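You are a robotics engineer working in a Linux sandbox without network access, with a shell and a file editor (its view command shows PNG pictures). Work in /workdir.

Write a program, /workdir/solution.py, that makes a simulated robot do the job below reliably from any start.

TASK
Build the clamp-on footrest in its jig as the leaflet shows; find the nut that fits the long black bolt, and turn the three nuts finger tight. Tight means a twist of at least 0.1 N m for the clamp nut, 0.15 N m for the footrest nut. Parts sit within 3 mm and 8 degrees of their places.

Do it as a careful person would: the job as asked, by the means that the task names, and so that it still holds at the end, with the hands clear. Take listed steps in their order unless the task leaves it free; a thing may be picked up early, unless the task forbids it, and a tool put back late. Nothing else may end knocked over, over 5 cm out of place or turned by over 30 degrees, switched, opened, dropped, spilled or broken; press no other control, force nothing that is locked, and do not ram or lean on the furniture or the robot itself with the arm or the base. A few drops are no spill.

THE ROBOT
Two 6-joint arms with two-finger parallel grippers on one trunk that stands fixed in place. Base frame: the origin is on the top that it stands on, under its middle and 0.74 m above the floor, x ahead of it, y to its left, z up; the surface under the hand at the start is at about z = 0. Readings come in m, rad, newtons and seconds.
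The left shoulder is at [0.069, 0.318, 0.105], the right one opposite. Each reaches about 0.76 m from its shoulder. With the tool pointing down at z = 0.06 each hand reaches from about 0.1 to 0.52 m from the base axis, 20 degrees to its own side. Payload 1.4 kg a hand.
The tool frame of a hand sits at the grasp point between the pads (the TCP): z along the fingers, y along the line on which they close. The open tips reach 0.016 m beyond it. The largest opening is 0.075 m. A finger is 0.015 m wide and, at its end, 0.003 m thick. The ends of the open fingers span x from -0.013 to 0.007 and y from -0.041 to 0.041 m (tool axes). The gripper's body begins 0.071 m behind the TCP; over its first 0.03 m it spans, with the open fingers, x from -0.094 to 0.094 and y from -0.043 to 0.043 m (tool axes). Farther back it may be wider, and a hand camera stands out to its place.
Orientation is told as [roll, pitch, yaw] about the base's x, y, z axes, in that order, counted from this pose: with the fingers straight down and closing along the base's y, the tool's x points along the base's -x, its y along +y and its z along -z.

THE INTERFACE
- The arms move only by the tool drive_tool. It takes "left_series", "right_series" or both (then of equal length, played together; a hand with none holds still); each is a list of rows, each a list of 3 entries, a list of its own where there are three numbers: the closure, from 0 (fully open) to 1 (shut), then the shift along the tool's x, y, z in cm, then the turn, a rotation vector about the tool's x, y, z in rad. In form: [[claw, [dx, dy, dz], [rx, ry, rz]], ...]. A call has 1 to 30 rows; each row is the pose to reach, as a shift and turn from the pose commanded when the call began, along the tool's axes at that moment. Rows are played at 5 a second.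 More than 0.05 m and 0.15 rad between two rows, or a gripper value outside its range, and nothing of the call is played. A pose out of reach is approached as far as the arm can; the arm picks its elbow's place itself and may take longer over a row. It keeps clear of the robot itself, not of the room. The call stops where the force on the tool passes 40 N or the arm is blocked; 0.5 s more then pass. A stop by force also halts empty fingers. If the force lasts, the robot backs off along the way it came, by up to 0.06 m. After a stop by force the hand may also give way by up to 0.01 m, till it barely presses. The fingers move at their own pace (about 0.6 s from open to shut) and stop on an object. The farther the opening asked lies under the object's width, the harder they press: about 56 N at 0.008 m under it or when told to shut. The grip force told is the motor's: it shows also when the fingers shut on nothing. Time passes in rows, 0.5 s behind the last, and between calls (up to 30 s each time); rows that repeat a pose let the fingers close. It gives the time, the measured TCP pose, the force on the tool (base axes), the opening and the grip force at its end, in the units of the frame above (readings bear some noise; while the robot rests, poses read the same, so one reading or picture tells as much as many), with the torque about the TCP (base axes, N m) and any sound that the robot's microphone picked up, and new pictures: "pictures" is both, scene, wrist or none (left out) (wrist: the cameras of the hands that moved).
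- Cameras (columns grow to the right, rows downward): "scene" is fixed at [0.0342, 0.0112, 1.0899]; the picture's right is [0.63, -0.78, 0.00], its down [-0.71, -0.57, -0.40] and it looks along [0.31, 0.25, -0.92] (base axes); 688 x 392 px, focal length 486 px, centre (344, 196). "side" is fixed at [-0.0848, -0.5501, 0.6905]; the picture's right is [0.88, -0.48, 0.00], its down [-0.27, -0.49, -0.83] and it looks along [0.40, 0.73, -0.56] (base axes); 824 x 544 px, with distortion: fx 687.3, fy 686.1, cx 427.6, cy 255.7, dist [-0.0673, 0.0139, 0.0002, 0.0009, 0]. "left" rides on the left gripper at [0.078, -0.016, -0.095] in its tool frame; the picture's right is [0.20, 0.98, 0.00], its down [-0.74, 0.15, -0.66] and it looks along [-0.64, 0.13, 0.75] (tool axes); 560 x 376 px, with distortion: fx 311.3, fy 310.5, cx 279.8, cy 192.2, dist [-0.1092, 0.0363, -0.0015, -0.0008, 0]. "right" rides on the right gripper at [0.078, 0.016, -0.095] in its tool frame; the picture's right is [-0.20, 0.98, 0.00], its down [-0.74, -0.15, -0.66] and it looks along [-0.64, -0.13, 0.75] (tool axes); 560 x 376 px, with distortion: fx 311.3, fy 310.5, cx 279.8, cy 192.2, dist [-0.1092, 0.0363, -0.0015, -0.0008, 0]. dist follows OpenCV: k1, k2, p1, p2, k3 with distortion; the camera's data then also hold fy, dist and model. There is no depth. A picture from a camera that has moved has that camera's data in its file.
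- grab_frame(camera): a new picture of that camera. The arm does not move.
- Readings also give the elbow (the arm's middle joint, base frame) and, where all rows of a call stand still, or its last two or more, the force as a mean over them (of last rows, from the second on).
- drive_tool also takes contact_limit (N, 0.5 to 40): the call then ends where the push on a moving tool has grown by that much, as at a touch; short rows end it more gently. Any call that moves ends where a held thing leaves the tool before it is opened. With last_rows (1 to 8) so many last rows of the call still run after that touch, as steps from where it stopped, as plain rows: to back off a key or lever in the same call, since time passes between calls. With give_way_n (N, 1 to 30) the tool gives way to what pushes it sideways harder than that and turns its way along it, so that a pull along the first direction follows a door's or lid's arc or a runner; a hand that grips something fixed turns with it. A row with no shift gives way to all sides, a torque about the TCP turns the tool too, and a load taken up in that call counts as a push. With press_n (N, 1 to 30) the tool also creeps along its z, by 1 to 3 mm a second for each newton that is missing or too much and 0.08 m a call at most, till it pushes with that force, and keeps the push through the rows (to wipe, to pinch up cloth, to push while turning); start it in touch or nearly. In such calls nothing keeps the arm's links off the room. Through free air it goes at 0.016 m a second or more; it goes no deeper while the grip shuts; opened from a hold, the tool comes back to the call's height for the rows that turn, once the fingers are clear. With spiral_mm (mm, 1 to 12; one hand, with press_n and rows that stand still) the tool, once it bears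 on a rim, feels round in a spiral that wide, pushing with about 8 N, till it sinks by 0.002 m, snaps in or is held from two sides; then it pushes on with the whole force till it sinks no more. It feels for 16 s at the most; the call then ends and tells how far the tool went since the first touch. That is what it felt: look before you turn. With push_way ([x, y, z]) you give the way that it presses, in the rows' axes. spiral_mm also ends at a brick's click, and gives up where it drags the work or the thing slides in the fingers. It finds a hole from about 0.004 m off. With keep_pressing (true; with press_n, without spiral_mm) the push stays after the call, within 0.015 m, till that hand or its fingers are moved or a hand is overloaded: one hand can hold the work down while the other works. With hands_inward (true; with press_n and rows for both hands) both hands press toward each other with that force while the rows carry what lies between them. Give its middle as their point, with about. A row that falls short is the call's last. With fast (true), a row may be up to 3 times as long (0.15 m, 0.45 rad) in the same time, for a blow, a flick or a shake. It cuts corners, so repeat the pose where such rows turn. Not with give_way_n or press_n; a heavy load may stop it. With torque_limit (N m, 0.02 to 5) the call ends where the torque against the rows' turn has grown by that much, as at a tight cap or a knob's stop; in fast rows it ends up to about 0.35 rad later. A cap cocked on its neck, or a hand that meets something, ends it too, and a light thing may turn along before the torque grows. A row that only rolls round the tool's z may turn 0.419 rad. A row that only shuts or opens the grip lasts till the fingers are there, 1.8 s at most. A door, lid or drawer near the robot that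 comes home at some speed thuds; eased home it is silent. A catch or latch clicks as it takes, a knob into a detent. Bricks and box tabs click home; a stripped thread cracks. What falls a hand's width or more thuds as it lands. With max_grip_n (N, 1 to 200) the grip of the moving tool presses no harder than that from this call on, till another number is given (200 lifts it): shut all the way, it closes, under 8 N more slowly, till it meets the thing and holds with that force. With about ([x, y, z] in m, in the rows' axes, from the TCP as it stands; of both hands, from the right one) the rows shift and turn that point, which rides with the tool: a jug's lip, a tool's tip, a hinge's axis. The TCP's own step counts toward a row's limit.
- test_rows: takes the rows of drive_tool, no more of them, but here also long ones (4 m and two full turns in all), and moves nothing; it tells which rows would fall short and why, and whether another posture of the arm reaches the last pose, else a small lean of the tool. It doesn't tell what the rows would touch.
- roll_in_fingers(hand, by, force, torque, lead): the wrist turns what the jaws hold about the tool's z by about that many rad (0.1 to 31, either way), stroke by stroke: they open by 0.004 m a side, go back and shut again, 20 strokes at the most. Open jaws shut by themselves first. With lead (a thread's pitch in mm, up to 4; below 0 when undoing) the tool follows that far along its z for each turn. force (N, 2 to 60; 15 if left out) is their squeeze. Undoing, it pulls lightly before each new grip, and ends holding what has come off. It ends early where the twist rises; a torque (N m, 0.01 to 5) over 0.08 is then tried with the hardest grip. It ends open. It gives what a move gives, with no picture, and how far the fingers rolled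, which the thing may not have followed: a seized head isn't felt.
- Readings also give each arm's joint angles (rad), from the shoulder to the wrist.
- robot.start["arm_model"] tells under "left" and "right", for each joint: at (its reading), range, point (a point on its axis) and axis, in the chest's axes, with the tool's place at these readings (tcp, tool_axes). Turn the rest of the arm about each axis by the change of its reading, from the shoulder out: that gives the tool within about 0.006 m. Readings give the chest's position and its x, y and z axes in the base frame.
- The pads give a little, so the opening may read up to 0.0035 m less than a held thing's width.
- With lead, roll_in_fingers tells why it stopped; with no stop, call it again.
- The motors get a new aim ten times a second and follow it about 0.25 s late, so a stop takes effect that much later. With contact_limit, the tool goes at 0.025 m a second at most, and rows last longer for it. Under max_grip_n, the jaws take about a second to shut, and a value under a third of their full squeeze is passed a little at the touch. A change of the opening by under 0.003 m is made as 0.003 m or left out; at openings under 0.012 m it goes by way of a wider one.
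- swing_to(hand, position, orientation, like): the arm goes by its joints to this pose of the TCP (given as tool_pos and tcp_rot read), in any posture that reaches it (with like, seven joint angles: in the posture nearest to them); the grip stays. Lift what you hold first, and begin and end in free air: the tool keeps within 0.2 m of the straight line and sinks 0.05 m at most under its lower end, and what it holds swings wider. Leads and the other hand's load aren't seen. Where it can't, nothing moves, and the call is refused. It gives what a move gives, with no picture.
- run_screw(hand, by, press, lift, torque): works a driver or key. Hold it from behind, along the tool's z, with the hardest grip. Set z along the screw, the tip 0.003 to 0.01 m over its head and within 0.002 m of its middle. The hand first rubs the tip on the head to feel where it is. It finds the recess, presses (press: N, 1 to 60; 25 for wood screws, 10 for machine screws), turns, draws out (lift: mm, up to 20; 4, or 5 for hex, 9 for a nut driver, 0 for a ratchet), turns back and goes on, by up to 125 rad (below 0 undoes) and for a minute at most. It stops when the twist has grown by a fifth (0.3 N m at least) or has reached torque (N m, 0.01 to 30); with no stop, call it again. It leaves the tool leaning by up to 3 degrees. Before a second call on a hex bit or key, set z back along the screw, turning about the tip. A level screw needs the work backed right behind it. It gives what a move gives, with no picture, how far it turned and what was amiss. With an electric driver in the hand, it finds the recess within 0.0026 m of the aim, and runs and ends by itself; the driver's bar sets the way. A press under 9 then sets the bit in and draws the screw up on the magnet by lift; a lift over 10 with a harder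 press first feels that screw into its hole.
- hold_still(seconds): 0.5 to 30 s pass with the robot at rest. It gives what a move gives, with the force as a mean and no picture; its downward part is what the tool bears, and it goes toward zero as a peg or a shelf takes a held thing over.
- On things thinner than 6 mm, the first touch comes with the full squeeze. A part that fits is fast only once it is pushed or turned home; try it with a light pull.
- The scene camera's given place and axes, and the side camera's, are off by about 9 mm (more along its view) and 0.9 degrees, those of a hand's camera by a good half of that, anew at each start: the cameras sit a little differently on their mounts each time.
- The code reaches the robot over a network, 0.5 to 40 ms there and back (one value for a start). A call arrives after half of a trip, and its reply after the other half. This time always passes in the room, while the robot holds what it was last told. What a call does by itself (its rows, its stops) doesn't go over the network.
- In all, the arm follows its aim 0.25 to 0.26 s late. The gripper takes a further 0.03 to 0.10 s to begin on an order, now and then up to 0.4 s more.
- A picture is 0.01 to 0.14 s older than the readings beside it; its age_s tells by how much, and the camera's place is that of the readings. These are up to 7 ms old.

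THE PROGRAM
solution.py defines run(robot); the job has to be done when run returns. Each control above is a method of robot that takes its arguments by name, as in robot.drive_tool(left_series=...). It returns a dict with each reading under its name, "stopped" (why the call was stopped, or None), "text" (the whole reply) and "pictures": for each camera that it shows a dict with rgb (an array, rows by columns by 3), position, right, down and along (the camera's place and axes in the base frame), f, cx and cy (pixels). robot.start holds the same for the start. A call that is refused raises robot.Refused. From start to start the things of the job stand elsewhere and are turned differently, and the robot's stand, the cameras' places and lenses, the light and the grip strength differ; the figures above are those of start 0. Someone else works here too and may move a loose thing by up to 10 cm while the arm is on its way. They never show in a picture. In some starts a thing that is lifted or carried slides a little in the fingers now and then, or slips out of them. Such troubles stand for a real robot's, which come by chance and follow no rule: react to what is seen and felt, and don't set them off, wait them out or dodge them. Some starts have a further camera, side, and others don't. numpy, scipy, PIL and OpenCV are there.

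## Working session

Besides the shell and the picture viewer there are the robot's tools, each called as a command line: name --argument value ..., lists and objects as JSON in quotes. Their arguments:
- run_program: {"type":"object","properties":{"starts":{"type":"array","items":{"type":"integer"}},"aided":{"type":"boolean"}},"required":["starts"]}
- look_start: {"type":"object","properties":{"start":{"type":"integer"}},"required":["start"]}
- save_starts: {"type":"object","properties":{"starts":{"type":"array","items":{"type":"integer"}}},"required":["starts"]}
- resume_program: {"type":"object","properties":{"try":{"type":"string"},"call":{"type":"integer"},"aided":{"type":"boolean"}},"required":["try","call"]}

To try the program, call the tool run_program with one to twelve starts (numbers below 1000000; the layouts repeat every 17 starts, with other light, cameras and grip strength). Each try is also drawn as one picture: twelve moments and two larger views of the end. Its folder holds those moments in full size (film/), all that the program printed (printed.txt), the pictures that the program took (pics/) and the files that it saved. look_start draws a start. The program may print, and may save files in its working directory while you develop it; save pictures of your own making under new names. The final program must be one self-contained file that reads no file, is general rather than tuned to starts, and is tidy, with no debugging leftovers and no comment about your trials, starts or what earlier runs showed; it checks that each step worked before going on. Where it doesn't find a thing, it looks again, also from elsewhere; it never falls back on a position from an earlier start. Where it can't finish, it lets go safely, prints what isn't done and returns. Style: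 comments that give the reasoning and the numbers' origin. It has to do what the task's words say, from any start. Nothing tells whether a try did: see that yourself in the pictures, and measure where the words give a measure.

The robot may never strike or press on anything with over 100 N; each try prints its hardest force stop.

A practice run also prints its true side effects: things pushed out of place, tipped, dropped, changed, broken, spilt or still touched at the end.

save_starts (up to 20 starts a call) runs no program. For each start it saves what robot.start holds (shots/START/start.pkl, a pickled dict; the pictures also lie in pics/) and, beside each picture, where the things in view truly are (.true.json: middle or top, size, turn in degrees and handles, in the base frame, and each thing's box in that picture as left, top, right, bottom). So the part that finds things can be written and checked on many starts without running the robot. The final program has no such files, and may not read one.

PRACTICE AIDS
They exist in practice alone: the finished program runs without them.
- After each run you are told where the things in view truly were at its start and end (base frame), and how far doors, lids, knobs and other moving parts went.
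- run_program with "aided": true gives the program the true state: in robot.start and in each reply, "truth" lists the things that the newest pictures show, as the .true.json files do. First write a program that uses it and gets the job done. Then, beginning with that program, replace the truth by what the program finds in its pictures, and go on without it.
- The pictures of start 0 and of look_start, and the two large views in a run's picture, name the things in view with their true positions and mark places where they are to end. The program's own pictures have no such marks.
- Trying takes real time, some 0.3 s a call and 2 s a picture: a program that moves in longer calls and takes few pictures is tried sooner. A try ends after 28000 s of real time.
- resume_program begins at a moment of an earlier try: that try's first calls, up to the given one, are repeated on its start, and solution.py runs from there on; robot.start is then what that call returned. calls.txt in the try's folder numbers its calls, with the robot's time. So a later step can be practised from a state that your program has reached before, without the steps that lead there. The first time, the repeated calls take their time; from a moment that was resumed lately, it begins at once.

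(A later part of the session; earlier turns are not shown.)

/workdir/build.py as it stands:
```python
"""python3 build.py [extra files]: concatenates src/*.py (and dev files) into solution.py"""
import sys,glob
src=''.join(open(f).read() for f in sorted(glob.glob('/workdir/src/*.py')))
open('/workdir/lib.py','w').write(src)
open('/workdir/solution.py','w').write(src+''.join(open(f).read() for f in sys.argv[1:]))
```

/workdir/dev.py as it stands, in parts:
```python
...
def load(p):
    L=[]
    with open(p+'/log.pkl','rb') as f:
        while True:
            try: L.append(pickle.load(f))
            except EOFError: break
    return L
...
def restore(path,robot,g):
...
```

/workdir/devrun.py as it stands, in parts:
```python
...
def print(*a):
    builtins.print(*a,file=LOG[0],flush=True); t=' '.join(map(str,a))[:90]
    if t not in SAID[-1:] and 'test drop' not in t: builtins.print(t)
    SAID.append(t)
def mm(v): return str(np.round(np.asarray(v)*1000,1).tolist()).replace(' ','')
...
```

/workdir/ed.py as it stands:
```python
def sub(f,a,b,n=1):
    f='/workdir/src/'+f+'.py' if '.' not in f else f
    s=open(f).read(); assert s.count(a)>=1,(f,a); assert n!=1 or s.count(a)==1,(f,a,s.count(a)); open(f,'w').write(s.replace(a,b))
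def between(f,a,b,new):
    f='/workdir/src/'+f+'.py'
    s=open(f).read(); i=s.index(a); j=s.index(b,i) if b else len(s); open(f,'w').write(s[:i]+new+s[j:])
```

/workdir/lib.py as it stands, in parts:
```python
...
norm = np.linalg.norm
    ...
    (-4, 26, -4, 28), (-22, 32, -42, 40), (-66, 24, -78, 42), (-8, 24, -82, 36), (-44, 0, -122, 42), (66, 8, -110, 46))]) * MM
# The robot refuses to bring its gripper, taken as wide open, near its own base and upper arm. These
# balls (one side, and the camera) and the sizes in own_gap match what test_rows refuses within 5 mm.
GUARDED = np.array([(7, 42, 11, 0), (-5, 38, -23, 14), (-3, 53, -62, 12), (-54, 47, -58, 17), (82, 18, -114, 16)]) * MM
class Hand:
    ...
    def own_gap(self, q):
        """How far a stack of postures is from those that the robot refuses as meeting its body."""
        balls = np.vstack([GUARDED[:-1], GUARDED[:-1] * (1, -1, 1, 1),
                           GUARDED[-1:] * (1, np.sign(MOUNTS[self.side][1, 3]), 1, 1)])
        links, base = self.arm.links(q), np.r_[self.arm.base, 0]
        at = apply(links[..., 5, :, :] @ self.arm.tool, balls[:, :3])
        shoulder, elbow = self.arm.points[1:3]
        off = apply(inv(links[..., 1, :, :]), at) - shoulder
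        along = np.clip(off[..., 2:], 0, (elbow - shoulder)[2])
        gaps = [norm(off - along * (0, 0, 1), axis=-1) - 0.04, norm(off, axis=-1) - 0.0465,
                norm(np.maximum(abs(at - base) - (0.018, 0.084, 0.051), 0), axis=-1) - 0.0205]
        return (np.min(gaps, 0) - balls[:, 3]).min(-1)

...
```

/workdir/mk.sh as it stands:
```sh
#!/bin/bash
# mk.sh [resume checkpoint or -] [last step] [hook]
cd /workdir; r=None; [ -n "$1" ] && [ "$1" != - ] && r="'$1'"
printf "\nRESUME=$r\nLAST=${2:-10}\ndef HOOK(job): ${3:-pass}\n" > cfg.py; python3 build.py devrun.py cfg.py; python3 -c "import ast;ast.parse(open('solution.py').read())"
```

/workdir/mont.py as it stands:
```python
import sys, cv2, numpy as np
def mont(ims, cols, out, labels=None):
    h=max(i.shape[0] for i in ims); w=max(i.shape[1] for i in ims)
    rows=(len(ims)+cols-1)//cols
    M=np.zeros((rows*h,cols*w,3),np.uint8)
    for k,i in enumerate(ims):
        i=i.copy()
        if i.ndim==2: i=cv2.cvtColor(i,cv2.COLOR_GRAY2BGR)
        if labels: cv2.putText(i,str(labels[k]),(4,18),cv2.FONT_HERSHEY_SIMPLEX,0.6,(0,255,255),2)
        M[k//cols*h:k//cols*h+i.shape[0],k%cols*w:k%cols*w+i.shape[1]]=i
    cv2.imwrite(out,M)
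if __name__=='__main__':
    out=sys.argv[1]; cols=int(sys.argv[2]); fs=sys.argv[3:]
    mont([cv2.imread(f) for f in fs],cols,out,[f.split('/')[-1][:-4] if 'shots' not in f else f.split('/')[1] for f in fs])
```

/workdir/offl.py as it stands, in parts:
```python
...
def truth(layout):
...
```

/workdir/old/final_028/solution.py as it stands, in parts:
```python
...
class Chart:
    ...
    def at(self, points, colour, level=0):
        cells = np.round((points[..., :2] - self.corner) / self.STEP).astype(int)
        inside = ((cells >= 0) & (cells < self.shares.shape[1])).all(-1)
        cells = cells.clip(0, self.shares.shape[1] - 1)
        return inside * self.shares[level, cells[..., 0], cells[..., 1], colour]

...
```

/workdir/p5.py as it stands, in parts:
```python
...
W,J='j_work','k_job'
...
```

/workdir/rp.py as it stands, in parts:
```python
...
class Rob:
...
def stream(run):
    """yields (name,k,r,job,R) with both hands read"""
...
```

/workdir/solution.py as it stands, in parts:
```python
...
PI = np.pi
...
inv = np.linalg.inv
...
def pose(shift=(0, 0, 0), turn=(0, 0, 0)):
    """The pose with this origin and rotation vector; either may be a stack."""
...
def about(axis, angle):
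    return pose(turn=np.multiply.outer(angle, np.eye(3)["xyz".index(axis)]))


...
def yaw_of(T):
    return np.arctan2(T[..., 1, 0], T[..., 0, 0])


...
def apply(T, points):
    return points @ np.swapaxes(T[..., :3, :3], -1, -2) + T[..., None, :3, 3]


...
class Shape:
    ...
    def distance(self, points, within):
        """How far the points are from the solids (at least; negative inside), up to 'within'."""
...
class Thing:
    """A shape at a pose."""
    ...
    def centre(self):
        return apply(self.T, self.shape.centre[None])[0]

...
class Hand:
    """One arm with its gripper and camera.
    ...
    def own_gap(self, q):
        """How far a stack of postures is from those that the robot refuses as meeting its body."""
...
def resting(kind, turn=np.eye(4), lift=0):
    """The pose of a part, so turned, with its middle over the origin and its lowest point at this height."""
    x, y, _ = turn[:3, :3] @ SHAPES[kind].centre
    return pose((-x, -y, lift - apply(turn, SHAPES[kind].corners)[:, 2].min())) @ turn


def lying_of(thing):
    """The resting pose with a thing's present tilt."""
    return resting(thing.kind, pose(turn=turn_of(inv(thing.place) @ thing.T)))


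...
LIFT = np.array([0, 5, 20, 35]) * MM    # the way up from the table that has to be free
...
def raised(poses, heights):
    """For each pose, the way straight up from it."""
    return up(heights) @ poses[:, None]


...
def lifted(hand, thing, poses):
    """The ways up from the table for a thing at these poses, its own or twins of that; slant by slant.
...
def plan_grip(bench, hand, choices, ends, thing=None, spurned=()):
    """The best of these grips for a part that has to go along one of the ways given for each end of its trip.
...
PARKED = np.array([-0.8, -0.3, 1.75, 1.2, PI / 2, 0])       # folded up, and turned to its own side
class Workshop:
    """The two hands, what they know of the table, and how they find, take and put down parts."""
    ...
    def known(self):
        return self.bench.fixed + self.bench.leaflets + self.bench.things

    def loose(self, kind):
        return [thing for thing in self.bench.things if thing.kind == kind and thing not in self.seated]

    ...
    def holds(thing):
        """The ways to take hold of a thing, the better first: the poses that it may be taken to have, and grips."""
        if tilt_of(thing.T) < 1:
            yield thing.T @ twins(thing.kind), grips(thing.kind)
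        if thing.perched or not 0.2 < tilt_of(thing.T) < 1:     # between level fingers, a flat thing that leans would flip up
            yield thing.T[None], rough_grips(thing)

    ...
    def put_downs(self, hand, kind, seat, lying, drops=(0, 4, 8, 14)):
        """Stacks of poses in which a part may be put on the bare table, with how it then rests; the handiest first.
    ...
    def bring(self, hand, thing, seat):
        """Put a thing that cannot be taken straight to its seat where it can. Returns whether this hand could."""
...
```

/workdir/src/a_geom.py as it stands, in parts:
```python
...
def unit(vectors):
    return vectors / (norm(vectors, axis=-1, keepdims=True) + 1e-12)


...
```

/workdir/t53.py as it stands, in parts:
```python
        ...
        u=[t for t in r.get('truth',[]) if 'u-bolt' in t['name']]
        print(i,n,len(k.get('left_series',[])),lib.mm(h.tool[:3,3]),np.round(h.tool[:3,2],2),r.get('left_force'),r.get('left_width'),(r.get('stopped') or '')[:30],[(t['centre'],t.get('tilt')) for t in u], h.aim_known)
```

View /workdir/v/pole.png

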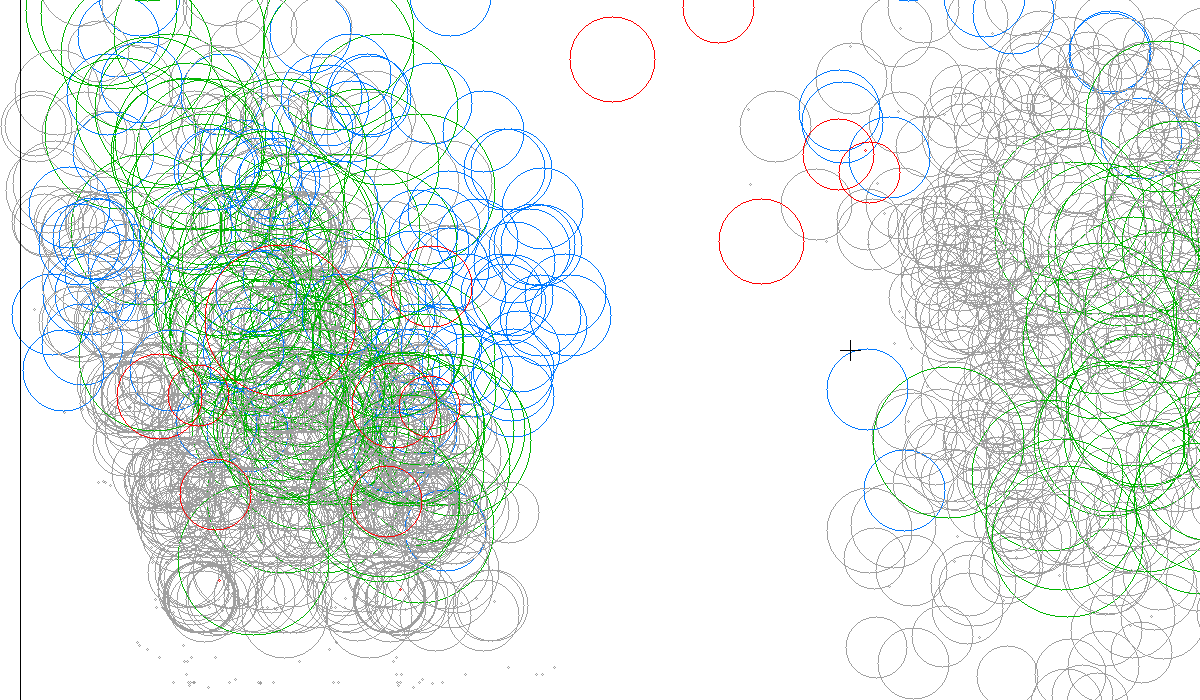

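```bash
cd /workdir && cat > e.py <<'E'
from ed import *
sub('e_hand','''# The robot refuses to bring its gripper, taken as wide open, near its own base and upper arm. These
# balls (one side, and the camera) and the sizes in own_gap match what test_rows refuses within 5 mm.''',
'''# The robot refuses to bring its gripper, taken as wide open, near its own base, its upper arm or the camera's
# pole. These balls (one side, and the camera) and the sizes in own_gap match what test_rows refuses within 5 mm or so.''')
sub('e_hand','''        gaps = [norm(off - along * (0, 0, 1), axis=-1) - 0.04, norm(off, axis=-1) - 0.0465,
''','''        gaps = [norm(off - along * (0, 0, 1), axis=-1) - 0.04, norm(off, axis=-1) - 0.0465, norm(at[..., :2], axis=-1) - 0.045,
''')
E
python3 e.py && ./mk.sh -
```

```text
(no output)
```

run_program --starts '[192,197]' --aided true

```text
start 192: the program ran to its end; ended at 2523 s after 1281 calls; force stops 0; side effects: none; picture: runs/043_start192/film.png
truly, at the start (base frame, m): clamp u-bolt middle [0.233, 0.385, 0.033], turned -90.0 degrees; long black footrest bolt middle [0.233, 0.474, 0.053], turned -55.0 degrees; crash bar tube middle [0.362, 0.328, 0.014], turned -80.0 degrees; clamp saddle middle [0.473, 0.432, 0.007], turned 122.0 degrees; footrest bracket middle [0.215, 0.139, 0.009], turned -78.0 degrees; footrest rubber middle [0.414, 0.473, 0.036], turned 4.0 degrees; footrest washer middle [0.392, 0.087, 0.01], turned -129.0 degrees; clamp nut middle [0.144, 0.385, 0.006], turned -47.0 degrees; clamp nut middle [0.055, 0.103, 0.006], turned 19.0 degrees; footrest nut middle [0.113, 0.23, 0.007], turned 171.0 degrees; large bezel middle [0.343, -0.185, 0.007], turned -90.0 degrees; warning bulb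 middle [0.223, -0.308, 0.016], turned -90.0 degrees; warning bulb middle [0.223, -0.266, 0.016], turned -90.0 degrees; leaflet middle [0.607, -0.355, 0.133], turned -90.0 degrees; speedometer middle [0.25, -0.19, 0.013], turned -90.0 degrees; small bezel middle [0.338, -0.103, 0.007], turned -90.0 degrees
truly, at the end (base frame, m): clamp u-bolt middle [0.348, 0.26, 0.043], turned -90.0 degrees; long black footrest bolt middle [0.348, 0.188, 0.099], turned -95.0 degrees; crash bar tube middle [0.347, 0.26, 0.034], turned -90.0 degrees; clamp saddle middle [0.348, 0.26, 0.049], turned 90.0 degrees; footrest bracket middle [0.348, 0.233, 0.059], turned -90.0 degrees; footrest rubber middle [0.348, 0.188, 0.098], turned -123.0 degrees; footrest washer middle [0.348, 0.188, 0.135], turned 18.0 degrees; clamp nut middle [0.348, 0.279, 0.067], turned 98.0 degrees; clamp nut middle [0.347, 0.241, 0.067], turned 69.0 degrees; footrest nut middle [0.348, 0.188, 0.144], turned 8.0 degrees; warning bulb middle [0.223, -0.35, 0.016], turned -90.0 degrees; warning bulb middle [0.223, -0.308, 0.016], turned -90.0 degrees; warning bulb middle [0.223, -0.266, 0.016], turned -90.0 degrees; friction plate middle [0.275, -0.735, 0.012], turned -90.0 degrees; friction plate middle [0.142, -0.735, 0.012], turned -90.0 degrees; speedometer middle [0.25, -0.19, 0.013], turned -90.0 degrees
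Trouble: the footrest nut is out of reach
DONE

start 197: the program ran to its end; ended at 2890 s after 1132 calls; force stops 0; side effects: none; picture: runs/043_start197/film.png
truly, at the start (base frame, m): clamp u-bolt middle [0.183, 0.235, 0.033], turned -90.0 degrees; long black footrest bolt middle [0.268, 0.298, 0.053], turned -87.0 degrees; crash bar tube middle [0.073, 0.109, 0.014], turned -127.0 degrees; clamp saddle middle [0.354, 0.31, 0.007], turned 133.0 degrees; footrest bracket middle [0.178, 0.052, 0.012], turned -108.0 degrees; footrest rubber middle [0.33, 0.172, 0.036], turned 145.0 degrees; footrest washer middle [0.336, -0.104, 0.002], turned -88.0 degrees; clamp nut middle [0.27, 0.199, 0.006], turned 162.0 degrees; clamp nut middle [0.156, -0.092, 0.006], turned -141.0 degrees; footrest nut middle [0.457, -0.151, 0.007], turned -95.0 degrees; large bezel middle [0.293, -0.335, 0.007], turned -90.0 degrees; small bezel middle [0.288, -0.253, 0.007], turned -90.0 degrees; leaflet middle [0.515, 0.147, 0.133], turned -91.0 degrees; fuel gauge middle [0.2, -0.261, 0.013], turned -90.0 degrees; speedometer middle [0.2, -0.34, 0.013], turned -90.0 degrees; undersize nut middle [0.263, -0.105, 0.007], turned -70.0 degrees
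truly, at the end (base frame, m): clamp u-bolt middle [0.298, 0.11, 0.043], turned -90.0 degrees; long black footrest bolt middle [0.297, 0.038, 0.099], turned -150.0 degrees; crash bar tube middle [0.299, 0.11, 0.034], turned -89.0 degrees; clamp saddle middle [0.298, 0.11, 0.049], turned 90.0 degrees; footrest bracket middle [0.299, 0.083, 0.059], turned -90.0 degrees; footrest rubber middle [0.297, 0.038, 0.098], turned 54.0 degrees; footrest washer middle [0.297, 0.038, 0.135], turned -118.0 degrees; clamp nut middle [0.298, 0.091, 0.067], turned 95.0 degrees; clamp nut middle [0.298, 0.129, 0.067], turned -111.0 degrees; footrest nut middle [0.457, -0.151, 0.007], turned -95.0 degrees; warning bulb middle [0.173, -0.458, 0.016], turned -90.0 degrees; warning bulb middle [0.173, -0.416, 0.016], turned -90.0 degrees; speedometer middle [0.2, -0.34, 0.013], turned -90.0 degrees; large bezel middle [0.293, -0.335, 0.007], turned -90.0 degrees; fuel gauge middle [0.2, -0.261, 0.013], turned -90.0 degrees; small bezel middle [0.288, -0.253, 0.007], turned -90.0 degrees
Trouble: the saddle has moved
Trouble: the footrest nut is out of reach
FAILED footrest nut given up after 8 tries
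```

```bash
cd /workdir && cp old/final_039/solution.py solution.py; for s in 192 197; do echo == $s; sed -n '/checkpoint 9/,$p' runs/043_start$s/notes.txt | grep -v -E '^ +(sight|miss|T |in )' | cut -c1-200 | head -40; done; grep -n -E "leaflet|near bolt" runs/043_start197/notes.txt | head
```

```text
== 192
checkpoint 9 call 873
inspect footrest nut 3 [0.46 0.67 0.46 0.62] footrest nut [112.1,235.7,-0.0] 0.0  
inspect footrest nut 3 [0.48 0.63 0.49 0.59] footrest nut [110.3,231.3,0.0] 0.0  
Trouble: the footrest nut is out of reach
inspect footrest nut 3 [0.41 0.72 0.49 0.6 ] footrest nut [112.3,235.1,-0.0] 0.0  
bring left footrest nut 1.05 lean 0.50 slant 7 width 65.0
 over 0.71 [0.0,0.0,0.0]
 at [2.1,3.6,1.9] 0.6 [2.1, -1.8, 8.7]
 held 0.42 0.56 -3.0 -8.5
put down footrest nut [298.2,443.9,0.0] 0.0
 held 0.68 0.64 1.0 -2.0
inspect footrest nut 3 [0.38 0.64 0.44 0.57] footrest nut [301.6,442.3,-0.0] 0.0  
footrest nut plan 0.05 pitch -0.3 [-3.2,0.0,21.6] slant 0
 over 0.67 [1.5,0.5,0.0]
 at [-0.3,0.3,-0.2] 5.9 [0.8, 1.1, 1.6]
 held 0.51 0.51 -1.0 -1.0
 nut on [-2.0,-44.4,148.0,1000.0] 15
 seated footrest nut 0.64 [0.2,0.3,11.1] tilt 0.00
 strokes pitch -0.3 [6.98 4.8 ]
 seated footrest nut 0.59 [-0.2,0.5,-0.3] tilt 0.00
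 strokes pitch -0.3 [7.16 4.63]
 strokes pitch -0.3 [7.16 4.63]
 seated footrest nut 0.50 [-1.8,0.7,0.8] tilt 0.01
checkpoint 10 call 1278
DONE
== 197
checkpoint 9 call 972
inspect footrest nut 3 [0.42 0.66 0.45 0.55] footrest nut [459.9,-153.2,-0.0] 0.0  
inspect footrest nut 3 [0.48 0.73 0.49 0.58] footrest nut [458.0,-153.0,-0.0] 0.0  
Trouble: the footrest nut is out of reach
inspect footrest nut 3 [0.44 0.68 0.44 0.54] footrest nut [459.5,-153.6,0.0] 0.0  
inspect footrest nut 3 [0.48 0.72 0.49 0.57] footrest nut [458.3,-153.0,-0.0] 0.0  
Trouble: the footrest nut is out of reach
inspect footrest nut 3 [0.44 0.66 0.43 0.55] footrest nut [460.4,-153.3,-0.0] 0.0  
inspect footrest nut 3 [0.47 0.73 0.48 0.56] footrest nut [458.2,-152.8,-0.0] 0.0  
Trouble: the footrest nut is out of reach
inspect footrest nut 3 [0.44 0.69 0.44 0.56] footrest nut [459.6,-153.7,0.0] 0.0  
inspect footrest nut 3 [0.48 0.75 0.49 0.6 ] footrest nut [458.2,-152.9,-0.0] 0.0  
Trouble: the footrest nut is out of reach
inspect footrest nut 3 [0.44 0.68 0.45 0.56] footrest nut [459.5,-153.6,0.0] 0.0  
inspect footrest nut 3 [0.48 0.73 0.47 0.58] footrest nut [458.2,-152.9,-0.0] 0.0  
Trouble: the footrest nut is out of reach
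inspect footrest nut 3 [0.44 0.68 0.45 0.55] footrest nut [459.9,-153.7,0.0] 0.0  
inspect footrest nut 3 [0.48 0.72 0.48 0.59] footrest nut [458.3,-153.0,-0.0] 0.0  
Trouble: the footrest nut is out of reach
inspect footrest nut 3 [0.43 0.69 0.45 0.55] footrest nut [459.4,-153.7,0.0] 0.0  
inspect footrest nut 3 [0.48 0.72 0.46 0.61] footrest nut [458.2,-152.8,-0.0] 0.0  
Trouble: the footrest nut is out of reach
inspect footrest nut 3 [0.43 0.67 0.43 0.51] footrest nut [459.0,-153.6,0.0] 0.0  
inspect footrest nut 3 [0.48 0.73 0.47 0.57] footrest nut [458.1,-152.9,-0.0] 0.0  
Trouble: the footrest nut is out of reach
FAILED footrest nut given up after 8 tries
2:near bolt []
```

```bash
cd /workdir && cat rp.py | head -50; grep -n "def find_leaflets" -A45 src/h_find.py; grep -n -i "leaflet" src/b_shapes.py
```

```text
# offline replay of the sights
from offl import *
import re,os
N={'clamp u-bolt':'U-bolt','long black footrest bolt':'bolt','crash bar tube':'tube','clamp saddle':'saddle','footrest bracket':'bracket','footrest rubber':'rubber','footrest washer':'washer','clamp nut':'clamp nut','footrest nut':'footrest nut'}
class Rob:
    def __init__(s): s.pics={}; s.n=0; s.notes=[]
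    def grab_frame(s,camera): return s.pics[camera]
    def note(s,tag,**k): s.notes.append(k)
lib.note=lambda *a,**k: None
lib.mm=lambda v: str(np.round(np.asarray(v)*1000,1).tolist()).replace(' ','')
def load_job(run):
    ck=run[5:]+'/s0'
    if not os.path.exists(run+'/s0.ck'): ck=re.search(r'resumed (\S+)',open(run+'/printed.txt').read())[1]
    R=Rob(); job=dev.restore(ck,R,vars(lib)); job.hand.other,job.helper.other=job.helper,job.hand
    return job,R
def stream(run):
    """yields (name,k,r,job,R) with both hands read"""
    job,R=load_job(run); f=open(run+'/log.pkl','rb')
    while True:
        try: n,k,r=pickle.load(f)
        except EOFError: return
        if 'left_joint angles' in r:
            for h in job.hands: h.read(r)
        if n=='grab_frame': R.pics[k['camera']]=r; R.last=r
        yield n,k,r,job,R
def true_of(run,job,r,kind,near):
    J=truth(int(run.split('start')[1]))[1]; G=job.jig.T@inv(pose(J))
    tr=[(apply(G,np.array([t['centre']]))[0],t) for t in r.get('truth',[]) if N.get(t['name'])==kind]
    return min(tr,key=lambda p:norm(p[0]-near)) if tr else (np.full(3,np.nan),{'tilt':-1})
def replay(run,kinds=None):
    """runs Job.sight anew on each logged sight; yields (kind,first,old pose,new note,truth)"""
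    first=True
    for n,k,r,job,R in stream(run):
        if n=='note:over': first=True
        if n=='note:sight2' and (not kinds or k['part'][0] in kinds):
            kind=k['part'][0]; h=job.hand
            if first:
                h.held=Thing(kind,k['before']); h.held_width=h.width; h.error=job.helper.error=np.eye(4)
                if kind=='rubber': h.held.shape=rubber_shape(h.width/MM,range(9,64,9))
            th=[Thing(a,T) for a,T in k['things'] if a!='jig']; job.seated=th
            job.sight(th[-1] if k['onto'] else None,k.get('touching',False)); new=R.notes[-1]
            yield kind,first,k,new,true_of(run,job,R.last,kind,Thing(kind,k['part'][1]).centre),job,R
            first=False
if __name__=='__main__':
    for run in sorted(glob.glob('runs/'+sys.argv[1]+'*')):
        line=''; E=[]
        for kind,first,k,new,(c,t),job,R in replay(run,sys.argv[2:]):
            if first: print(line[:200]) if line else 0; line=run[-2:]+' %-5s'%kind[:5]
            T=new['part'][1]; e=(Thing(kind,T).centre-c)*1000; E.append([*e,np.degrees(tilt_of(T))-t['tilt']])
            line+=' %.0f,%.0f,%.0f/%.0f'%(*(np.round(e)+0.),round(E[-1][3])+0.)
333:def find_leaflets(chart, jig):
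334-    """The leaflet behind the jig, the wall behind that, and the other work places' leaflets, which are assumed."""
335-    found = chart.peaks("leaflet", np.eye(4), np.arange(-0.24, 0.25, 0.03), 3)
336-    for leaflet in found:       # by its colour it seems a centimetre or two too near; its edges tell better
337-        leaflet.T, leaflet.score = scan(leaflet, chart.views, square(24 * MM, 2 * MM) + (0.01, 0, 0),
338-                                        about("z", np.arange(-0.1, 0.11, 0.01)), [jig])
339-    for best in sorted(found, key=lambda leaflet: -leaflet.score)[:1]:
340-        if best.score > 0.4:
341-            own = Thing("leaflet", best.T @ pose((-5 * MM, 0, 0)))
342-            wall = Thing("wall", pose((apply(best.T, own.shape.corners)[:, 0].max(), 0, 0)), WALL)
343-            return [own, wall] + [Thing("leaflet", pose(own.T[:3, 3] - (0, y, 0))) for y in (0.52, 0.94)]
344-    return []
345-
346-
347-def find_block(thing, yaw, views, others):
348-    """The block that a thing lies on, leans on or lies beside, which stands square to the jig; or None."""
349-    shape, best, flat = SHAPES[BLOCKS[thing.kind]], None, thing.T[2, 3] < 2 * MM
350-    for shift in square(thing.shape.radius + shape.radius + 10 * MM, 10 * MM):
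351-        block = Thing(BLOCKS[thing.kind], pose(thing.centre * (1, 1, 0) + shift) @ about("z", yaw))
352-        if overlap(block, thing, (-18 if flat else -8) * MM) and not (flat and overlap(block, thing, 2.5 * MM)):
353-            block.T, block.score = scan(block, views, square(5 * MM, 1 * MM), others=[thing, *others])
354-            if block.score > (best.score if best else 0.35 if flat else 0.25):
355-                best = best if any(overlap(block, other) for other in others) else block
356-    return best
357-
358-
359-def threaded(thing, rod):
360-    """Whether an upright rod passes through a thing."""
361-    axis = apply(inv(thing.T) @ rod.T, np.outer(np.arange(0, 0.11, 1 * MM), (0, 0, 1)))
362-    return thing.shape.distance(axis, 0.01).min() < 0
363-
364-
365-def overlap(a, b, depth=1 * MM):
366-    return any(p.shape.distance(apply(inv(p.T) @ q.T, q.shape.points[::7]), 0.02).min() < -depth
367-               for p, q in ((a, b), (b, a))) or norm((a.centre - b.centre)[:2]) < 0.008
189:    "leaflet": Shape([np.array([(x, y, z) for x, z in ((0, 0), (135, 265), (193, 0)) for y in (-210, 210)], float)], step=6),
```

```bash
cd /workdir && python3 build.py && cp old/final_039/solution.py solution.py && cat > t65.py <<'E'
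from rp import *
import time
np.set_printoptions(suppress=True,linewidth=200,precision=3)
R=Rob(); job=dev.restore(sys.argv[1]+'/s9',R,vars(lib)); job.hand.other,job.helper.other=job.helper,job.hand
lib.Hand.allowed=lambda s,p: True
for t in job.known(): print(t.kind,mm(t.T[:3,3]),round(float(yaw_of(t.T)),2),round(float(t.score),2),t.sure)
print(job.hand.arm.base,job.helper.arm.base)
for h in job.hands: h.q=PARKED.copy()
nut=job.loose('footrest nut')[0]
if len(sys.argv)>2: nut.T[:2,3]=eval(sys.argv[2])
for hand in job.hands:
    for here,choices in job.holds(nut):
        start=lifted(hand,nut,here); t0=time.time()
        plan=plan_grip(job.bench,hand,choices,[start],nut,[])
        print(hand.side,len(choices[0]),plan and (plan[0],mm(plan[1][:3,3]),plan[2:]),time.time()-t0)
        if plan:
            for i,(poses,_) in enumerate(job.put_downs(hand,nut.kind,job.jig.T@job.steps[-1].seat,lying_of(nut))):
                p=plan_grip(job.bench,hand,choices,[start,raised(poses,LIFT)],nut,[])
                print('  ',i,mm(poses[0][:3,3]),p and p[0])
                if p or i>9: break
E
python3 t65.py 043_start197
```

```text
Traceback (most recent call last):
  File "/workdir/t65.py", line 6, in <module>
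    for t in job.known(): print(t.kind,mm(t.T[:3,3]),round(float(yaw_of(t.T)),2),round(float(t.score),2),t.sure)
                                       ^^
NameError: name 'mm' is not defined. Did you mean: 'MM'?
```

```bash
cd /workdir && sed -i 's/^import time/import time; mm=lib.mm/' t65.py && python3 t65.py 043_start197
```

```text
pole [0.0,0.0,0.0] 0.0 0.0 False
plate [59.9,300.0,0.0] 0.0 0.0 False
plate [59.9,-300.0,0.0] 0.0 0.0 False
stand [183.3,232.2,0.0] -0.0 0.0 False
leaflet [415.8,146.9,0.0] -0.02 0.0 False
wall [618.0,0.0,0.0] 0.0 0.0 False
leaflet [415.8,-373.1,0.0] 0.0 0.0 False
leaflet [415.8,-793.1,0.0] 0.0 0.0 False
jig [298.1,80.0,0.0] -0.0 0.0 False
undersize nut [263.6,-108.0,-0.0] 0.46 0.92 False
oversize nut [262.4,-47.2,-0.0] 0.7 0.84 False
footrest nut [459.4,-155.6,0.0] -0.07 0.77 False
bolt [298.0,35.6,45.8] -1.05 0.64 False
U-bolt [298.1,107.2,11.2] -1.57 0.3 False
tube [298.8,107.1,33.9] 0.01 0.88 False
saddle [298.4,107.5,42.1] -1.57 0.28 False
rest [174.7,77.2,0.0] 1.57 0.39 False
bracket [298.8,80.7,55.6] -1.58 0.76 False
clamp nut [298.3,88.7,60.8] 0.07 0.55 False
clamp nut [298.6,126.8,61.0] 0.68 0.62 False
rubber [297.3,35.9,62.0] -0.8 0.79 False
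washer [297.8,36.0,132.0] -0.53 0.79 False
[0.06 0.3 ] [ 0.06 -0.3 ]
left 25 None 0.03620100021362305
left 3000 None 3.562694787979126
right 25 None 0.15153717994689941
right 3000 None 14.238857746124268
```

```bash
cd /workdir && cat offl.py | head -30; python3 - <<'E'
from offl import *
import json,glob
seen={}
for d in sorted(glob.glob('shots/*/'),key=lambda s:int(s.split('/')[1])):
    n=int(d.split('/')[1])
    try: J=truth(n)[1]
    except Exception as e: continue
    L=set()
    for f in glob.glob(d+'**/*.true.json',recursive=True):
        t=json.load(open(f)); t=t if isinstance(t,list) else t.get('things',t)
        for x in t:
            if x['name']=='leaflet':
                c=x.get('centre') or x.get('middle'); L.add((round(c[0]-J[0],3),round(c[1]-J[1],3)))
    seen.setdefault(n%17,(tuple(np.round(J[:2],3)),set()))[1].update(L)
for k in sorted(seen): print(k,seen[k][0],sorted(seen[k][1],key=lambda p:-p[1]))
E
```

```text
# offline replay helpers
from lib import *
import lib,dev,json,pickle,glob,time,sys
from mont import mont
np.set_printoptions(precision=2,suppress=True,linewidth=200)
def truth(layout):
    seen={}
    for c in ['scene','side','left','right']:
        for t in json.load(open(f'/workdir/shots/{layout%17}/pics/000_{c}.true.json'))['things']: seen[(t['name'],tuple(t['centre']))]=t
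    N={'clamp u-bolt':'U-bolt','long black footrest bolt':'bolt','crash bar tube':'tube','clamp saddle':'saddle','footrest bracket':'bracket','footrest rubber':'rubber','footrest washer':'washer','clamp nut':'clamp nut','footrest nut':'footrest nut'}
    out=[(N[t['name']],np.array(t['centre']),t['yaw'],t['tilt']) for t in seen.values() if t['name'] in N]
    u=[o[1] for o in out if o[0]=='U-bolt'][0]
    out+=[('oversize nut',np.array([u[0]+.08,u[1]-.28,.008]),-50,0),('undersize nut',np.array([u[0]+.08,u[1]-.34,.007]),-70,0)]
    return out,np.array([u[0]+.115,u[1]-.152,0])
class Fake:
    def __init__(s,start): s.start=start
    def grab_frame(s,camera): return s.next
def replay(run):
    """views of the survey runs, calibrated"""
    L=dev.load(run); R=Fake(L[0][2]); hs=[Hand(R,s) for s in('left','right')]; B=Bench(hs); h=hs[0]; V=[]; jig=None
    for n,k,r in L[1:]:
        if 'left_joint angles' in r:
            for g in hs: g.read(r)
        if n=='grab_frame':
            R.next=r
            if k['camera']=='left': V.append(h.look())
            elif k['camera']=='scene': scene=View(r['pictures']['scene'])
        if n=='note:jigviews':
            jig,found=calibrate(h,V,k['G'],False)
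            for v in V: v.T=h.tool_at(v.q,v.play)@h.mount()
0 (np.float64(0.348), np.float64(0.383)) [(np.float64(0.259), np.float64(-0.588))]
1 (np.float64(0.348), np.float64(0.433)) [(np.float64(0.259), np.float64(-0.588))]
2 (np.float64(0.348), np.float64(0.133)) []
3 (np.float64(0.348), np.float64(0.233)) [(np.float64(0.259), np.float64(-0.588))]
4 (np.float64(0.348), np.float64(0.133)) []
5 (np.float64(0.348), np.float64(0.233)) [(np.float64(0.259), np.float64(-0.588))]
6 (np.float64(0.348), np.float64(0.133)) [(np.float64(0.263), np.float64(0.039)), (np.float64(0.259), np.float64(-0.588))]
7 (np.float64(0.348), np.float64(0.433)) [(np.float64(0.259), np.float64(-0.588))]
8 (np.float64(0.348), np.float64(0.133)) [(np.float64(0.259), np.float64(-0.588))]
9 (np.float64(0.348), np.float64(0.133)) [(np.float64(0.257), np.float64(-0.005)), (np.float64(0.259), np.float64(-0.588))]
10 (np.float64(0.298), np.float64(0.083)) [(np.float64(0.217), np.float64(0.064))]
11 (np.float64(0.348), np.float64(0.133)) []
12 (np.float64(0.348), np.float64(0.133)) [(np.float64(0.259), np.float64(-0.588))]
13 (np.float64(0.348), np.float64(0.433)) [(np.float64(0.259), np.float64(-0.588))]
14 (np.float64(0.348), np.float64(0.233)) [(np.float64(0.259), np.float64(-0.588))]
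15 (np.float64(0.298), np.float64(0.083)) [(np.float64(0.259), np.float64(-0.588))]
16 (np.float64(0.298), np.float64(0.083)) [(np.float64(0.249), np.float64(0.057)), (np.float64(0.259), np.float64(-0.588))]
```

```bash
cd /workdir && cat > e.py <<'E'
from ed import *
sub('h_find','''            return [own, wall] + [Thing("leaflet", pose(own.T[:3, 3] - (0, y, 0))) for y in (0.52, 0.94)]''',
'''            # The work places are about 0.6 m apart, with their leaflets' feet 0.16 m behind the line of the jigs.
            return [own, wall] + [Thing("leaflet", jig.T @ pose((0.15, -y, 0))) for y in (0.56, 0.98)]''')
E
python3 e.py && python3 build.py && cp old/final_039/solution.py solution.py && cat > t66.py <<'E'
# offline: can a part be fetched after it has been moved by up to 10 cm?
from rp import *
import time,copy; mm=lib.mm
lib.Hand.allowed=lambda s,p: s.own_gap(p).min()>0
class Got(Exception): pass
def take(s,hand,thing,poses,plan): raise Got(plan)
lib.Workshop.take=take
def load(run,i):
    R=Rob(); job=dev.restore(run+'/s%d'%i,R,vars(lib)); job.hand.other,job.helper.other=job.helper,job.hand
    for h in job.hands: h.q=PARKED.copy()
    if not hasattr(job,'used'): job.used=[]
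    job.bench.leaflets[2:]=[Thing("leaflet", job.jig.T @ pose((0.15, -y, 0))) for y in (0.56, 0.98)]
    job.spurned=[]
    return job
def how(job,thing,step):
    ways=job.ways(step); hand=job.hand
    here,choices=next(job.holds(thing))
    plan=plan_grip(job.bench,hand,choices,[lifted(hand,thing,here),ways],thing,[])
    if plan and plan[0]<2.5: return 'direct',plan[0]
    for h in job.hands:
        try: job.bring(h,thing,ways[0,0])
        except Got as g: return h.side,g.args[0][0]
        if plan: return 'direct',plan[0]
    return None,9
if __name__=='__main__':
  rng=np.random.default_rng(int(sys.argv[1]))
  for run in sys.argv[2:]:
    for i in range(10):
        job=load(run,i); step=job.steps[i]
        if step.kind=='U-bolt' or not job.loose(step.kind): continue
        thing=job.loose(step.kind)[0]; T0=thing.T.copy(); n=0
        for _ in range(60):
            a=rng.uniform(0,2*PI); d=rng.uniform(0.05,0.1)
            c=apply(T0,thing.shape.centre[None])[0]
            rest=resting(step.kind) if step.kind in('bracket','washer') else thing.rest
            thing.rest=rest
            thing.T=pose((c[0]+d*np.cos(a),c[1]+d*np.sin(a),0))@about('z',yaw_of(T0)+rng.uniform(-.5,.5))@rest
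            pts=apply(thing.T,thing.shape.points[::3])
            if any(o.shape.distance(apply(inv(o.T),pts),0.03).min()<0.012 for o in job.known() if o is not thing and o.kind!='wall'): continue
            t0=time.time(); w,cost=how(job,thing,step); n+=1
            print(run[-3:],step.kind.replace(' ','_'),mm(thing.centre[:2]),mm((thing.centre-job.jig.T[:3,3])[:2]),'%.2f'%yaw_of(thing.T),w,'%.2f'%cost,'%.0fs'%(time.time()-t0),flush=True)
            if n==6: break
E
ls runs/0{33,34,35,36,37,38,43}*/s9.ck 2>/dev/null | tr '\n' ' '
export OMP_NUM_THREADS=1 OPENBLAS_NUM_THREADS=1
(timeout 3000 python3 t66.py 1 043_start192 043_start197 037_start171 037_start172 037_start173 037_start174 > sw1.txt 2>&1 &) ; (timeout 3000 python3 t66.py 2 037_start176 037_start177 037_start178 037_start179 038_start142 038_start147 038_start181 > sw2.txt 2>&1 &); sleep 420; wc -l sw?.txt; grep -h None sw?.txt; tail -n 2 sw?.txt
```

```text
runs/035_start137/s9.ck runs/035_start150/s9.ck runs/037_start137/s9.ck runs/037_start171/s9.ck runs/037_start172/s9.ck runs/037_start173/s9.ck runs/037_start174/s9.ck runs/037_start175/s9.ck runs/037_start176/s9.ck runs/037_start177/s9.ck runs/037_start178/s9.ck runs/037_start179/s9.ck runs/038_start142/s9.ck runs/038_start147/s9.ck runs/038_start181/s9.ck runs/043_start192/s9.ck runs/043_start197/s9.ck   319 sw1.txt
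  377 sw2.txt
  696 total
==> sw1.txt <==
174 footrest_nut [229.5,7.1] [-120.8,-123.2] 0.31 direct 0.08 0s
174 footrest_nut [185.5,-21.5] [-164.7,-151.9] 0.60 direct 0.08 0s

==> sw2.txt <==
181 footrest_nut [225.4,-121.9] [-123.0,-254.2] 0.79 direct 0.06 0s
181 footrest_nut [250.1,-90.5] [-98.4,-222.8] 0.13 direct 0.06 0s
```

```bash
cd /workdir && cat sw?.txt | awk '{print $2,$6}' | sort | uniq -c | tr '\n' ';'; echo; cat sw?.txt | awk '$7>1.5 || $8+0>20' | head -30; pgrep -f t66 | wc -l
```

```text
     78 bolt direct;     75 bracket direct;      3 bracket left;    150 clamp_nut direct;      6 clamp_nut left;     68 footrest_nut direct;      4 footrest_nut left;      6 footrest_nut right;     77 rubber direct;      1 rubber left;     72 saddle direct;      3 saddle left;     72 tube direct;      3 tube left;     72 washer direct;      4 washer left;      2 washer right;
192 bracket [189.8,88.5] [-157.1,-144.1] -1.50 direct 1.56 0s
192 bracket [198.3,61.8] [-148.7,-170.9] -1.46 direct 1.56 0s
192 bracket [169.0,208.1] [-178.0,-24.5] -1.70 direct 1.59 0s
192 bracket [192.9,90.0] [-154.1,-142.6] -1.52 direct 1.56 0s
192 bracket [132.3,95.9] [-214.6,-136.7] -1.17 direct 1.64 0s
192 bracket [163.2,197.8] [-183.8,-34.8] -1.53 direct 1.83 0s
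192 footrest_nut [126.8,306.4] [-220.2,73.7] 0.32 left 1.77 2s
171 saddle [396.7,734.7] [48.5,302.7] 2.22 left 2.09 10s
171 clamp_nut [122.2,306.7] [-226.1,-125.4] -0.22 left 1.96 1s
172 rubber [153.1,293.5] [-196.6,160.1] -0.04 direct 1.53 1s
174 bracket [142.5,128.4] [-207.8,-2.0] -1.09 direct 1.85 0s
176 clamp_nut [130.5,248.1] [-219.6,117.1] -0.18 direct 1.95 0s
176 clamp_nut [130.9,269.5] [-219.1,138.5] 0.50 direct 1.99 0s
178 bolt [150.2,293.8] [-198.7,163.0] -0.40 direct 1.55 0s
179 bolt [119.9,251.5] [-227.6,118.5] -0.16 direct 2.07 0s
142 saddle [152.6,262.7] [-197.5,132.4] 1.30 left 3.17 8s
142 bracket [184.2,186.9] [-166.0,56.5] -1.31 direct 1.55 0s
142 clamp_nut [136.2,257.3] [-213.9,127.0] 0.02 direct 1.57 0s
142 clamp_nut [119.1,298.9] [-231.0,168.6] -0.23 left 2.81 1s
147 bolt [143.0,293.7] [-205.0,161.9] 0.50 direct 1.54 0s
147 clamp_nut [142.3,275.8] [-205.7,144.0] 0.10 direct 2.26 0s
181 tube [63.4,121.9] [-285.1,-10.4] 1.52 left 1.93 2s
0
```

```bash
cd /workdir && cat > t67.py <<'E'
from rp import *
import collections
C=collections.Counter()
for n,k,r,job,R in stream('runs/043_start192'):
    if r.get('_n',0)>873 and n=='test_rows':
        t=r['text']; key=(re.sub(r'short by.*','',t)[:150])
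        if not C[key]: print(r['_n'],len(k.get('left_series',k.get('right_series'))),t[:260], job.hand.q.round(2))
        C[key]+=1
print(sum(C.values()),len(C))
E
python3 t67.py | head -24
```

```text
880 22 left hand would fall short: row 6 (row 6: joint 6 at its end (1 is at the shoulder); short by 0.041 m and 3.944 rad; another posture of the arm reaches the last pose) [ 2.17 -0.7   2.31  1.41  1.83 -1.97]
889 22 left hand would fall short: row 6, 14, 15, 22 (row 6: joint 6 at its end (1 is at the shoulder); short by 0.046 m and 4.102 rad; no clear posture reaches the last pose from here; it does with the tool turned by [0.052, 0.262, 0.017] rad about the base axes) [ 2.17 -0.7   2.31  1.41  1.83 -1.97]
895 22 left hand would fall short: row 6, 16 (row 6: joint 6 at its end (1 is at the shoulder); short by 0.037 m and 3.822 rad; another posture of the arm reaches the last pose) [ 2.17 -0.7   2.31  1.41  1.83 -1.97]
904 22 left hand would fall short: row 6, 15, 22 (row 6: joint 6 at its end (1 is at the shoulder); short by 0.048 m and 4.119 rad; no clear posture reaches the last pose from here; it does with the tool turned by [0.052, 0.262, 0.017] rad about the base axes) [ 2.17 -0.7   2.31  1.41  1.83 -1.97]
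910 22 left hand would fall short: row 6, 15 (row 6: joint 6 at its end (1 is at the shoulder); short by 0.042 m and 3.962 rad; another posture of the arm reaches the last pose) [ 2.17 -0.7   2.31  1.41  1.83 -1.97]
923 22 left hand would fall short: row 6, 15, 16, 17, 18 (row 6: joint 6 at its end (1 is at the shoulder); short by 0.039 m and 3.84 rad; another posture of the arm reaches the last pose) [ 2.17 -0.7   2.31  1.41  1.83 -1.97]
926 22 left hand would fall short: row 6, 17, 18 (row 6: joint 6 at its end (1 is at the shoulder); short by 0.036 m and 3.7 rad; another posture of the arm reaches the last pose) [ 2.17 -0.7   2.31  1.41  1.83 -1.97]
930 22 left hand would fall short: row 6, 15, 16 (row 6: joint 6 at its end (1 is at the shoulder); short by 0.043 m and 3.997 rad; another posture of the arm reaches the last pose) [ 2.17 -0.7   2.31  1.41  1.83 -1.97]
935 22 left hand would fall short: row 6, 16, 17, 18 (row 6: joint 6 at its end (1 is at the shoulder); short by 0.036 m and 3.56 rad; another posture of the arm reaches the last pose) [ 2.17 -0.7   2.31  1.41  1.83 -1.97]
937 22 left hand would fall short: row 6, 14, 15, 16, 17 (row 6: joint 6 at its end (1 is at the shoulder); short by 0.04 m and 3.718 rad; another posture of the arm reaches the last pose) [ 2.17 -0.7   2.31  1.41  1.83 -1.97]
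944 22 left hand would fall short: row 6, 14, 15, 16, 17, 18 (row 6: joint 6 at its end (1 is at the shoulder); short by 0.037 m and 3.578 rad; another posture of the arm reaches the last pose) [ 2.17 -0.7   2.31  1.41  1.83 -1.97]
946 22 left hand would fall short: row 6, 14, 15, 16, 17, 18, 22 (row 6: joint 6 at its end (1 is at the shoulder); short by 0.041 m and 3.77 rad; no clear posture reaches the last pose from here; it does with the tool turned by [-0.017, 0.262, 0.017] rad about the b [ 2.17 -0.7   2.31  1.41  1.83 -1.97]
950 22 left hand would fall short: row 6, 15, 16, 17, 18, 19, 20, 21 (row 6: joint 6 at its end (1 is at the shoulder); short by 0.038 m and 3.613 rad; another posture of the arm reaches the last pose) [ 2.17 -0.7   2.31  1.41  1.83 -1.97]
952 22 left hand would fall short: row 6, 14, 15, 16 (row 6: joint 6 at its end (1 is at the shoulder); short by 0.042 m and 3.805 rad; no clear posture reaches the last pose from here; it does with the tool turned by [-0.175, 0.175, 0.07] rad about the base axes) [ 2.17 -0.7   2.31  1.41  1.83 -1.97]
955 22 left hand would fall short: row 6, 14, 15, 16, 17, 18, 19 (row 6: joint 6 at its end (1 is at the shoulder); short by 0.038 m and 3.648 rad; another posture of the arm reaches the last pose) [ 2.17 -0.7   2.31  1.41  1.83 -1.97]
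961 22 left hand would fall short: row 6, 14, 15, 16, 22 (row 6: joint 6 at its end (1 is at the shoulder); short by 0.044 m and 3.84 rad; no clear posture reaches the last pose from here; it does with the tool turned by [-0.017, 0.262, 0.0] rad about the base axes) [ 2.17 -0.7   2.31  1.41  1.83 -1.97]
979 22 left hand would fall short: row 6, 14, 15, 16, 17, 18, 19, 20, 21, 22 (row 6: joint 6 at its end (1 is at the shoulder); short by 0.038 m and 3.665 rad; no clear posture reaches the last pose from here; it does with the tool turned by [-0.017, 0.262, 0.0] rad  [ 2.17 -0.7   2.31  1.41  1.83 -1.97]
984 22 left hand would fall short: row 6, 15, 16, 17, 18, 19, 21, 22 (row 6: joint 6 at its end (1 is at the shoulder); short by 0.035 m and 3.683 rad; another posture of the arm reaches the last pose) [ 2.17 -0.7   2.31  1.41  1.83 -1.97]
1001 22 left hand would fall short: row 6, 15, 16, 17, 18, 19, 20, 21, 22 (row 6: joint 6 at its end (1 is at the shoulder); short by 0.051 m and 4.154 rad; no clear posture reaches the last pose from here; it does with the tool turned by [0.052, 0.262, 0.017] rad abo [ 2.17 -0.7   2.31  1.41  1.83 -1.97]
1008 22 left hand would fall short: row 6, 17, 18, 19, 20 (row 6: joint 6 at its end (1 is at the shoulder); short by 0.036 m and 3.752 rad; another posture of the arm reaches the last pose) [ 2.17 -0.7   2.31  1.41  1.83 -1.97]
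1010 22 left hand would fall short: row 6, 16, 17, 18, 19, 20, 21 (row 6: joint 6 at its end (1 is at the shoulder); short by 0.045 m and 4.049 rad; another posture of the arm reaches the last pose) [ 2.17 -0.7   2.31  1.41  1.83 -1.97]
1011 22 left hand would fall short: row 6, 17, 18, 19 (row 6: joint 6 at its end (1 is at the shoulder); short by 0.041 m and 3.927 rad; another posture of the arm reaches the last pose) [ 2.17 -0.7   2.31  1.41  1.83 -1.97]
1012 22 left hand would fall short: row 6, 16, 17, 18, 19, 20 (row 6: joint 6 at its end (1 is at the shoulder); short by 0.033 m and 3.613 rad; another posture of the arm reaches the last pose) [ 2.17 -0.7   2.31  1.41  1.83 -1.97]
1028 22 left hand would fall short: row 6, 18, 19, 20 (row 6: joint 6 at its end (1 is at the shoulder); short by 0.039 m and 3.91 rad; another posture of the arm reaches the last pose) [ 2.17 -0.7   2.31  1.41  1.83 -1.97]
```

```bash
cd /workdir && python3 - <<'E'
from rp import *
out=[]
for n,k,r,job,R in stream('runs/043_start192'):
    if 873<r.get('_n',0)<940 and n=='test_rows': out.append((k,r['text']))
pickle.dump(out,open('/workdir/tr.pkl','wb')); print(len(out))
E
cat > probe.py <<'E'

def run(robot):
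    import pickle,re
    n=[0,0,0]
    for k,t in pickle.load(open('/workdir/tr.pkl','rb')):
        last=np.zeros(3)
        for row in k['left_series']:
            r=np.array(row[2]); r=min(r,r-2*PI*unit(r),key=lambda v:norm(v-last)); row[2]=r.tolist(); last=r
        u=robot.test_rows(**k)['text']; n[0]+=1; n[1]+='short' not in t; n[2]+='short' not in u
        if n[0]%10==1: print(t[27:90],'|',u[:110])
    print(n)
E
python3 build.py probe.py; grep -n "def unit" -A3 src/a_geom.py
```

```text
60
81:def unit(vectors):
82-    return vectors / (norm(vectors, axis=-1, keepdims=True) + 1e-12)
83-
84-
```

resume_program --try "043_start192" --call 879 --aided true

```text
start 192: the program ran to its end; ended at 1980 s after 60 calls; force stops 0; side effects: none; picture: runs/044_start192/film.png
truly, at the start (base frame, m): clamp u-bolt middle [0.233, 0.385, 0.033], turned -90.0 degrees; long black footrest bolt middle [0.233, 0.474, 0.053], turned -55.0 degrees; crash bar tube middle [0.362, 0.328, 0.014], turned -80.0 degrees; clamp saddle middle [0.473, 0.432, 0.007], turned 122.0 degrees; footrest bracket middle [0.215, 0.139, 0.009], turned -78.0 degrees; footrest rubber middle [0.414, 0.473, 0.036], turned 4.0 degrees; footrest washer middle [0.392, 0.087, 0.01], turned -129.0 degrees; clamp nut middle [0.144, 0.385, 0.006], turned -47.0 degrees; clamp nut middle [0.055, 0.103, 0.006], turned 19.0 degrees; footrest nut middle [0.113, 0.23, 0.007], turned 171.0 degrees; large bezel middle [0.343, -0.185, 0.007], turned -90.0 degrees; warning bulb middle [0.223, -0.308, 0.016], turned -90.0 degrees; warning bulb middle [0.223, -0.266, 0.016], turned -90.0 degrees; leaflet middle [0.607, -0.355, 0.133], turned -90.0 degrees; speedometer middle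 [0.25, -0.19, 0.013], turned -90.0 degrees; small bezel middle [0.338, -0.103, 0.007], turned -90.0 degrees
truly, at the end (base frame, m): clamp u-bolt middle [0.348, 0.26, 0.043], turned -91.0 degrees; long black footrest bolt middle [0.348, 0.188, 0.099], turned -90.0 degrees; crash bar tube middle [0.348, 0.26, 0.034], turned -91.0 degrees; clamp saddle middle [0.349, 0.26, 0.049], turned 89.0 degrees; footrest bracket middle [0.348, 0.233, 0.059], turned -91.0 degrees; footrest rubber middle [0.347, 0.188, 0.098], turned -127.0 degrees; footrest washer middle [0.347, 0.187, 0.135], turned 8.0 degrees; clamp nut middle [0.348, 0.279, 0.067], turned 97.0 degrees; clamp nut middle [0.348, 0.241, 0.067], turned 67.0 degrees; footrest nut middle [0.113, 0.23, 0.007], turned 171.0 degrees; warning bulb middle [0.223, -0.35, 0.016], turned -90.0 degrees; warning bulb middle [0.223, -0.308, 0.016], turned -90.0 degrees; warning bulb middle [0.223, -0.266, 0.016], turned -90.0 degrees; oversize nut middle [0.313, 0.105, 0.008], turned -50.0 degrees; undersize nut middle [0.313, 0.045, 0.007], turned -70.0 degrees; friction plate middle [0.275, -0.735, 0.012], turned -90.0 degrees
 row 6 (row 6: joint 6 at its end (1 is at the shoulder); short | every row is in reach
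 row 6 (row 6: joint 6 at its end (1 is at the shoulder); short | every row is in reach
 row 6 (row 6: joint 6 at its end (1 is at the shoulder); short | every row is in reach
 row 6, 15 (row 6: joint 6 at its end (1 is at the shoulder); s | left hand would fall short: row 15 (row 15: the arm would meet the robot's body; short by 0.004 m and 0.0 rad;
 row 6 (row 6: joint 6 at its end (1 is at the shoulder); short | every row is in reach
 row 6, 15, 16 (row 6: joint 6 at its end (1 is at the shoulder | left hand would fall short: row 15, 16 (row 15: the arm would meet the robot's body; short by 0.006 m and 0.01
[60, 0, 48]
```

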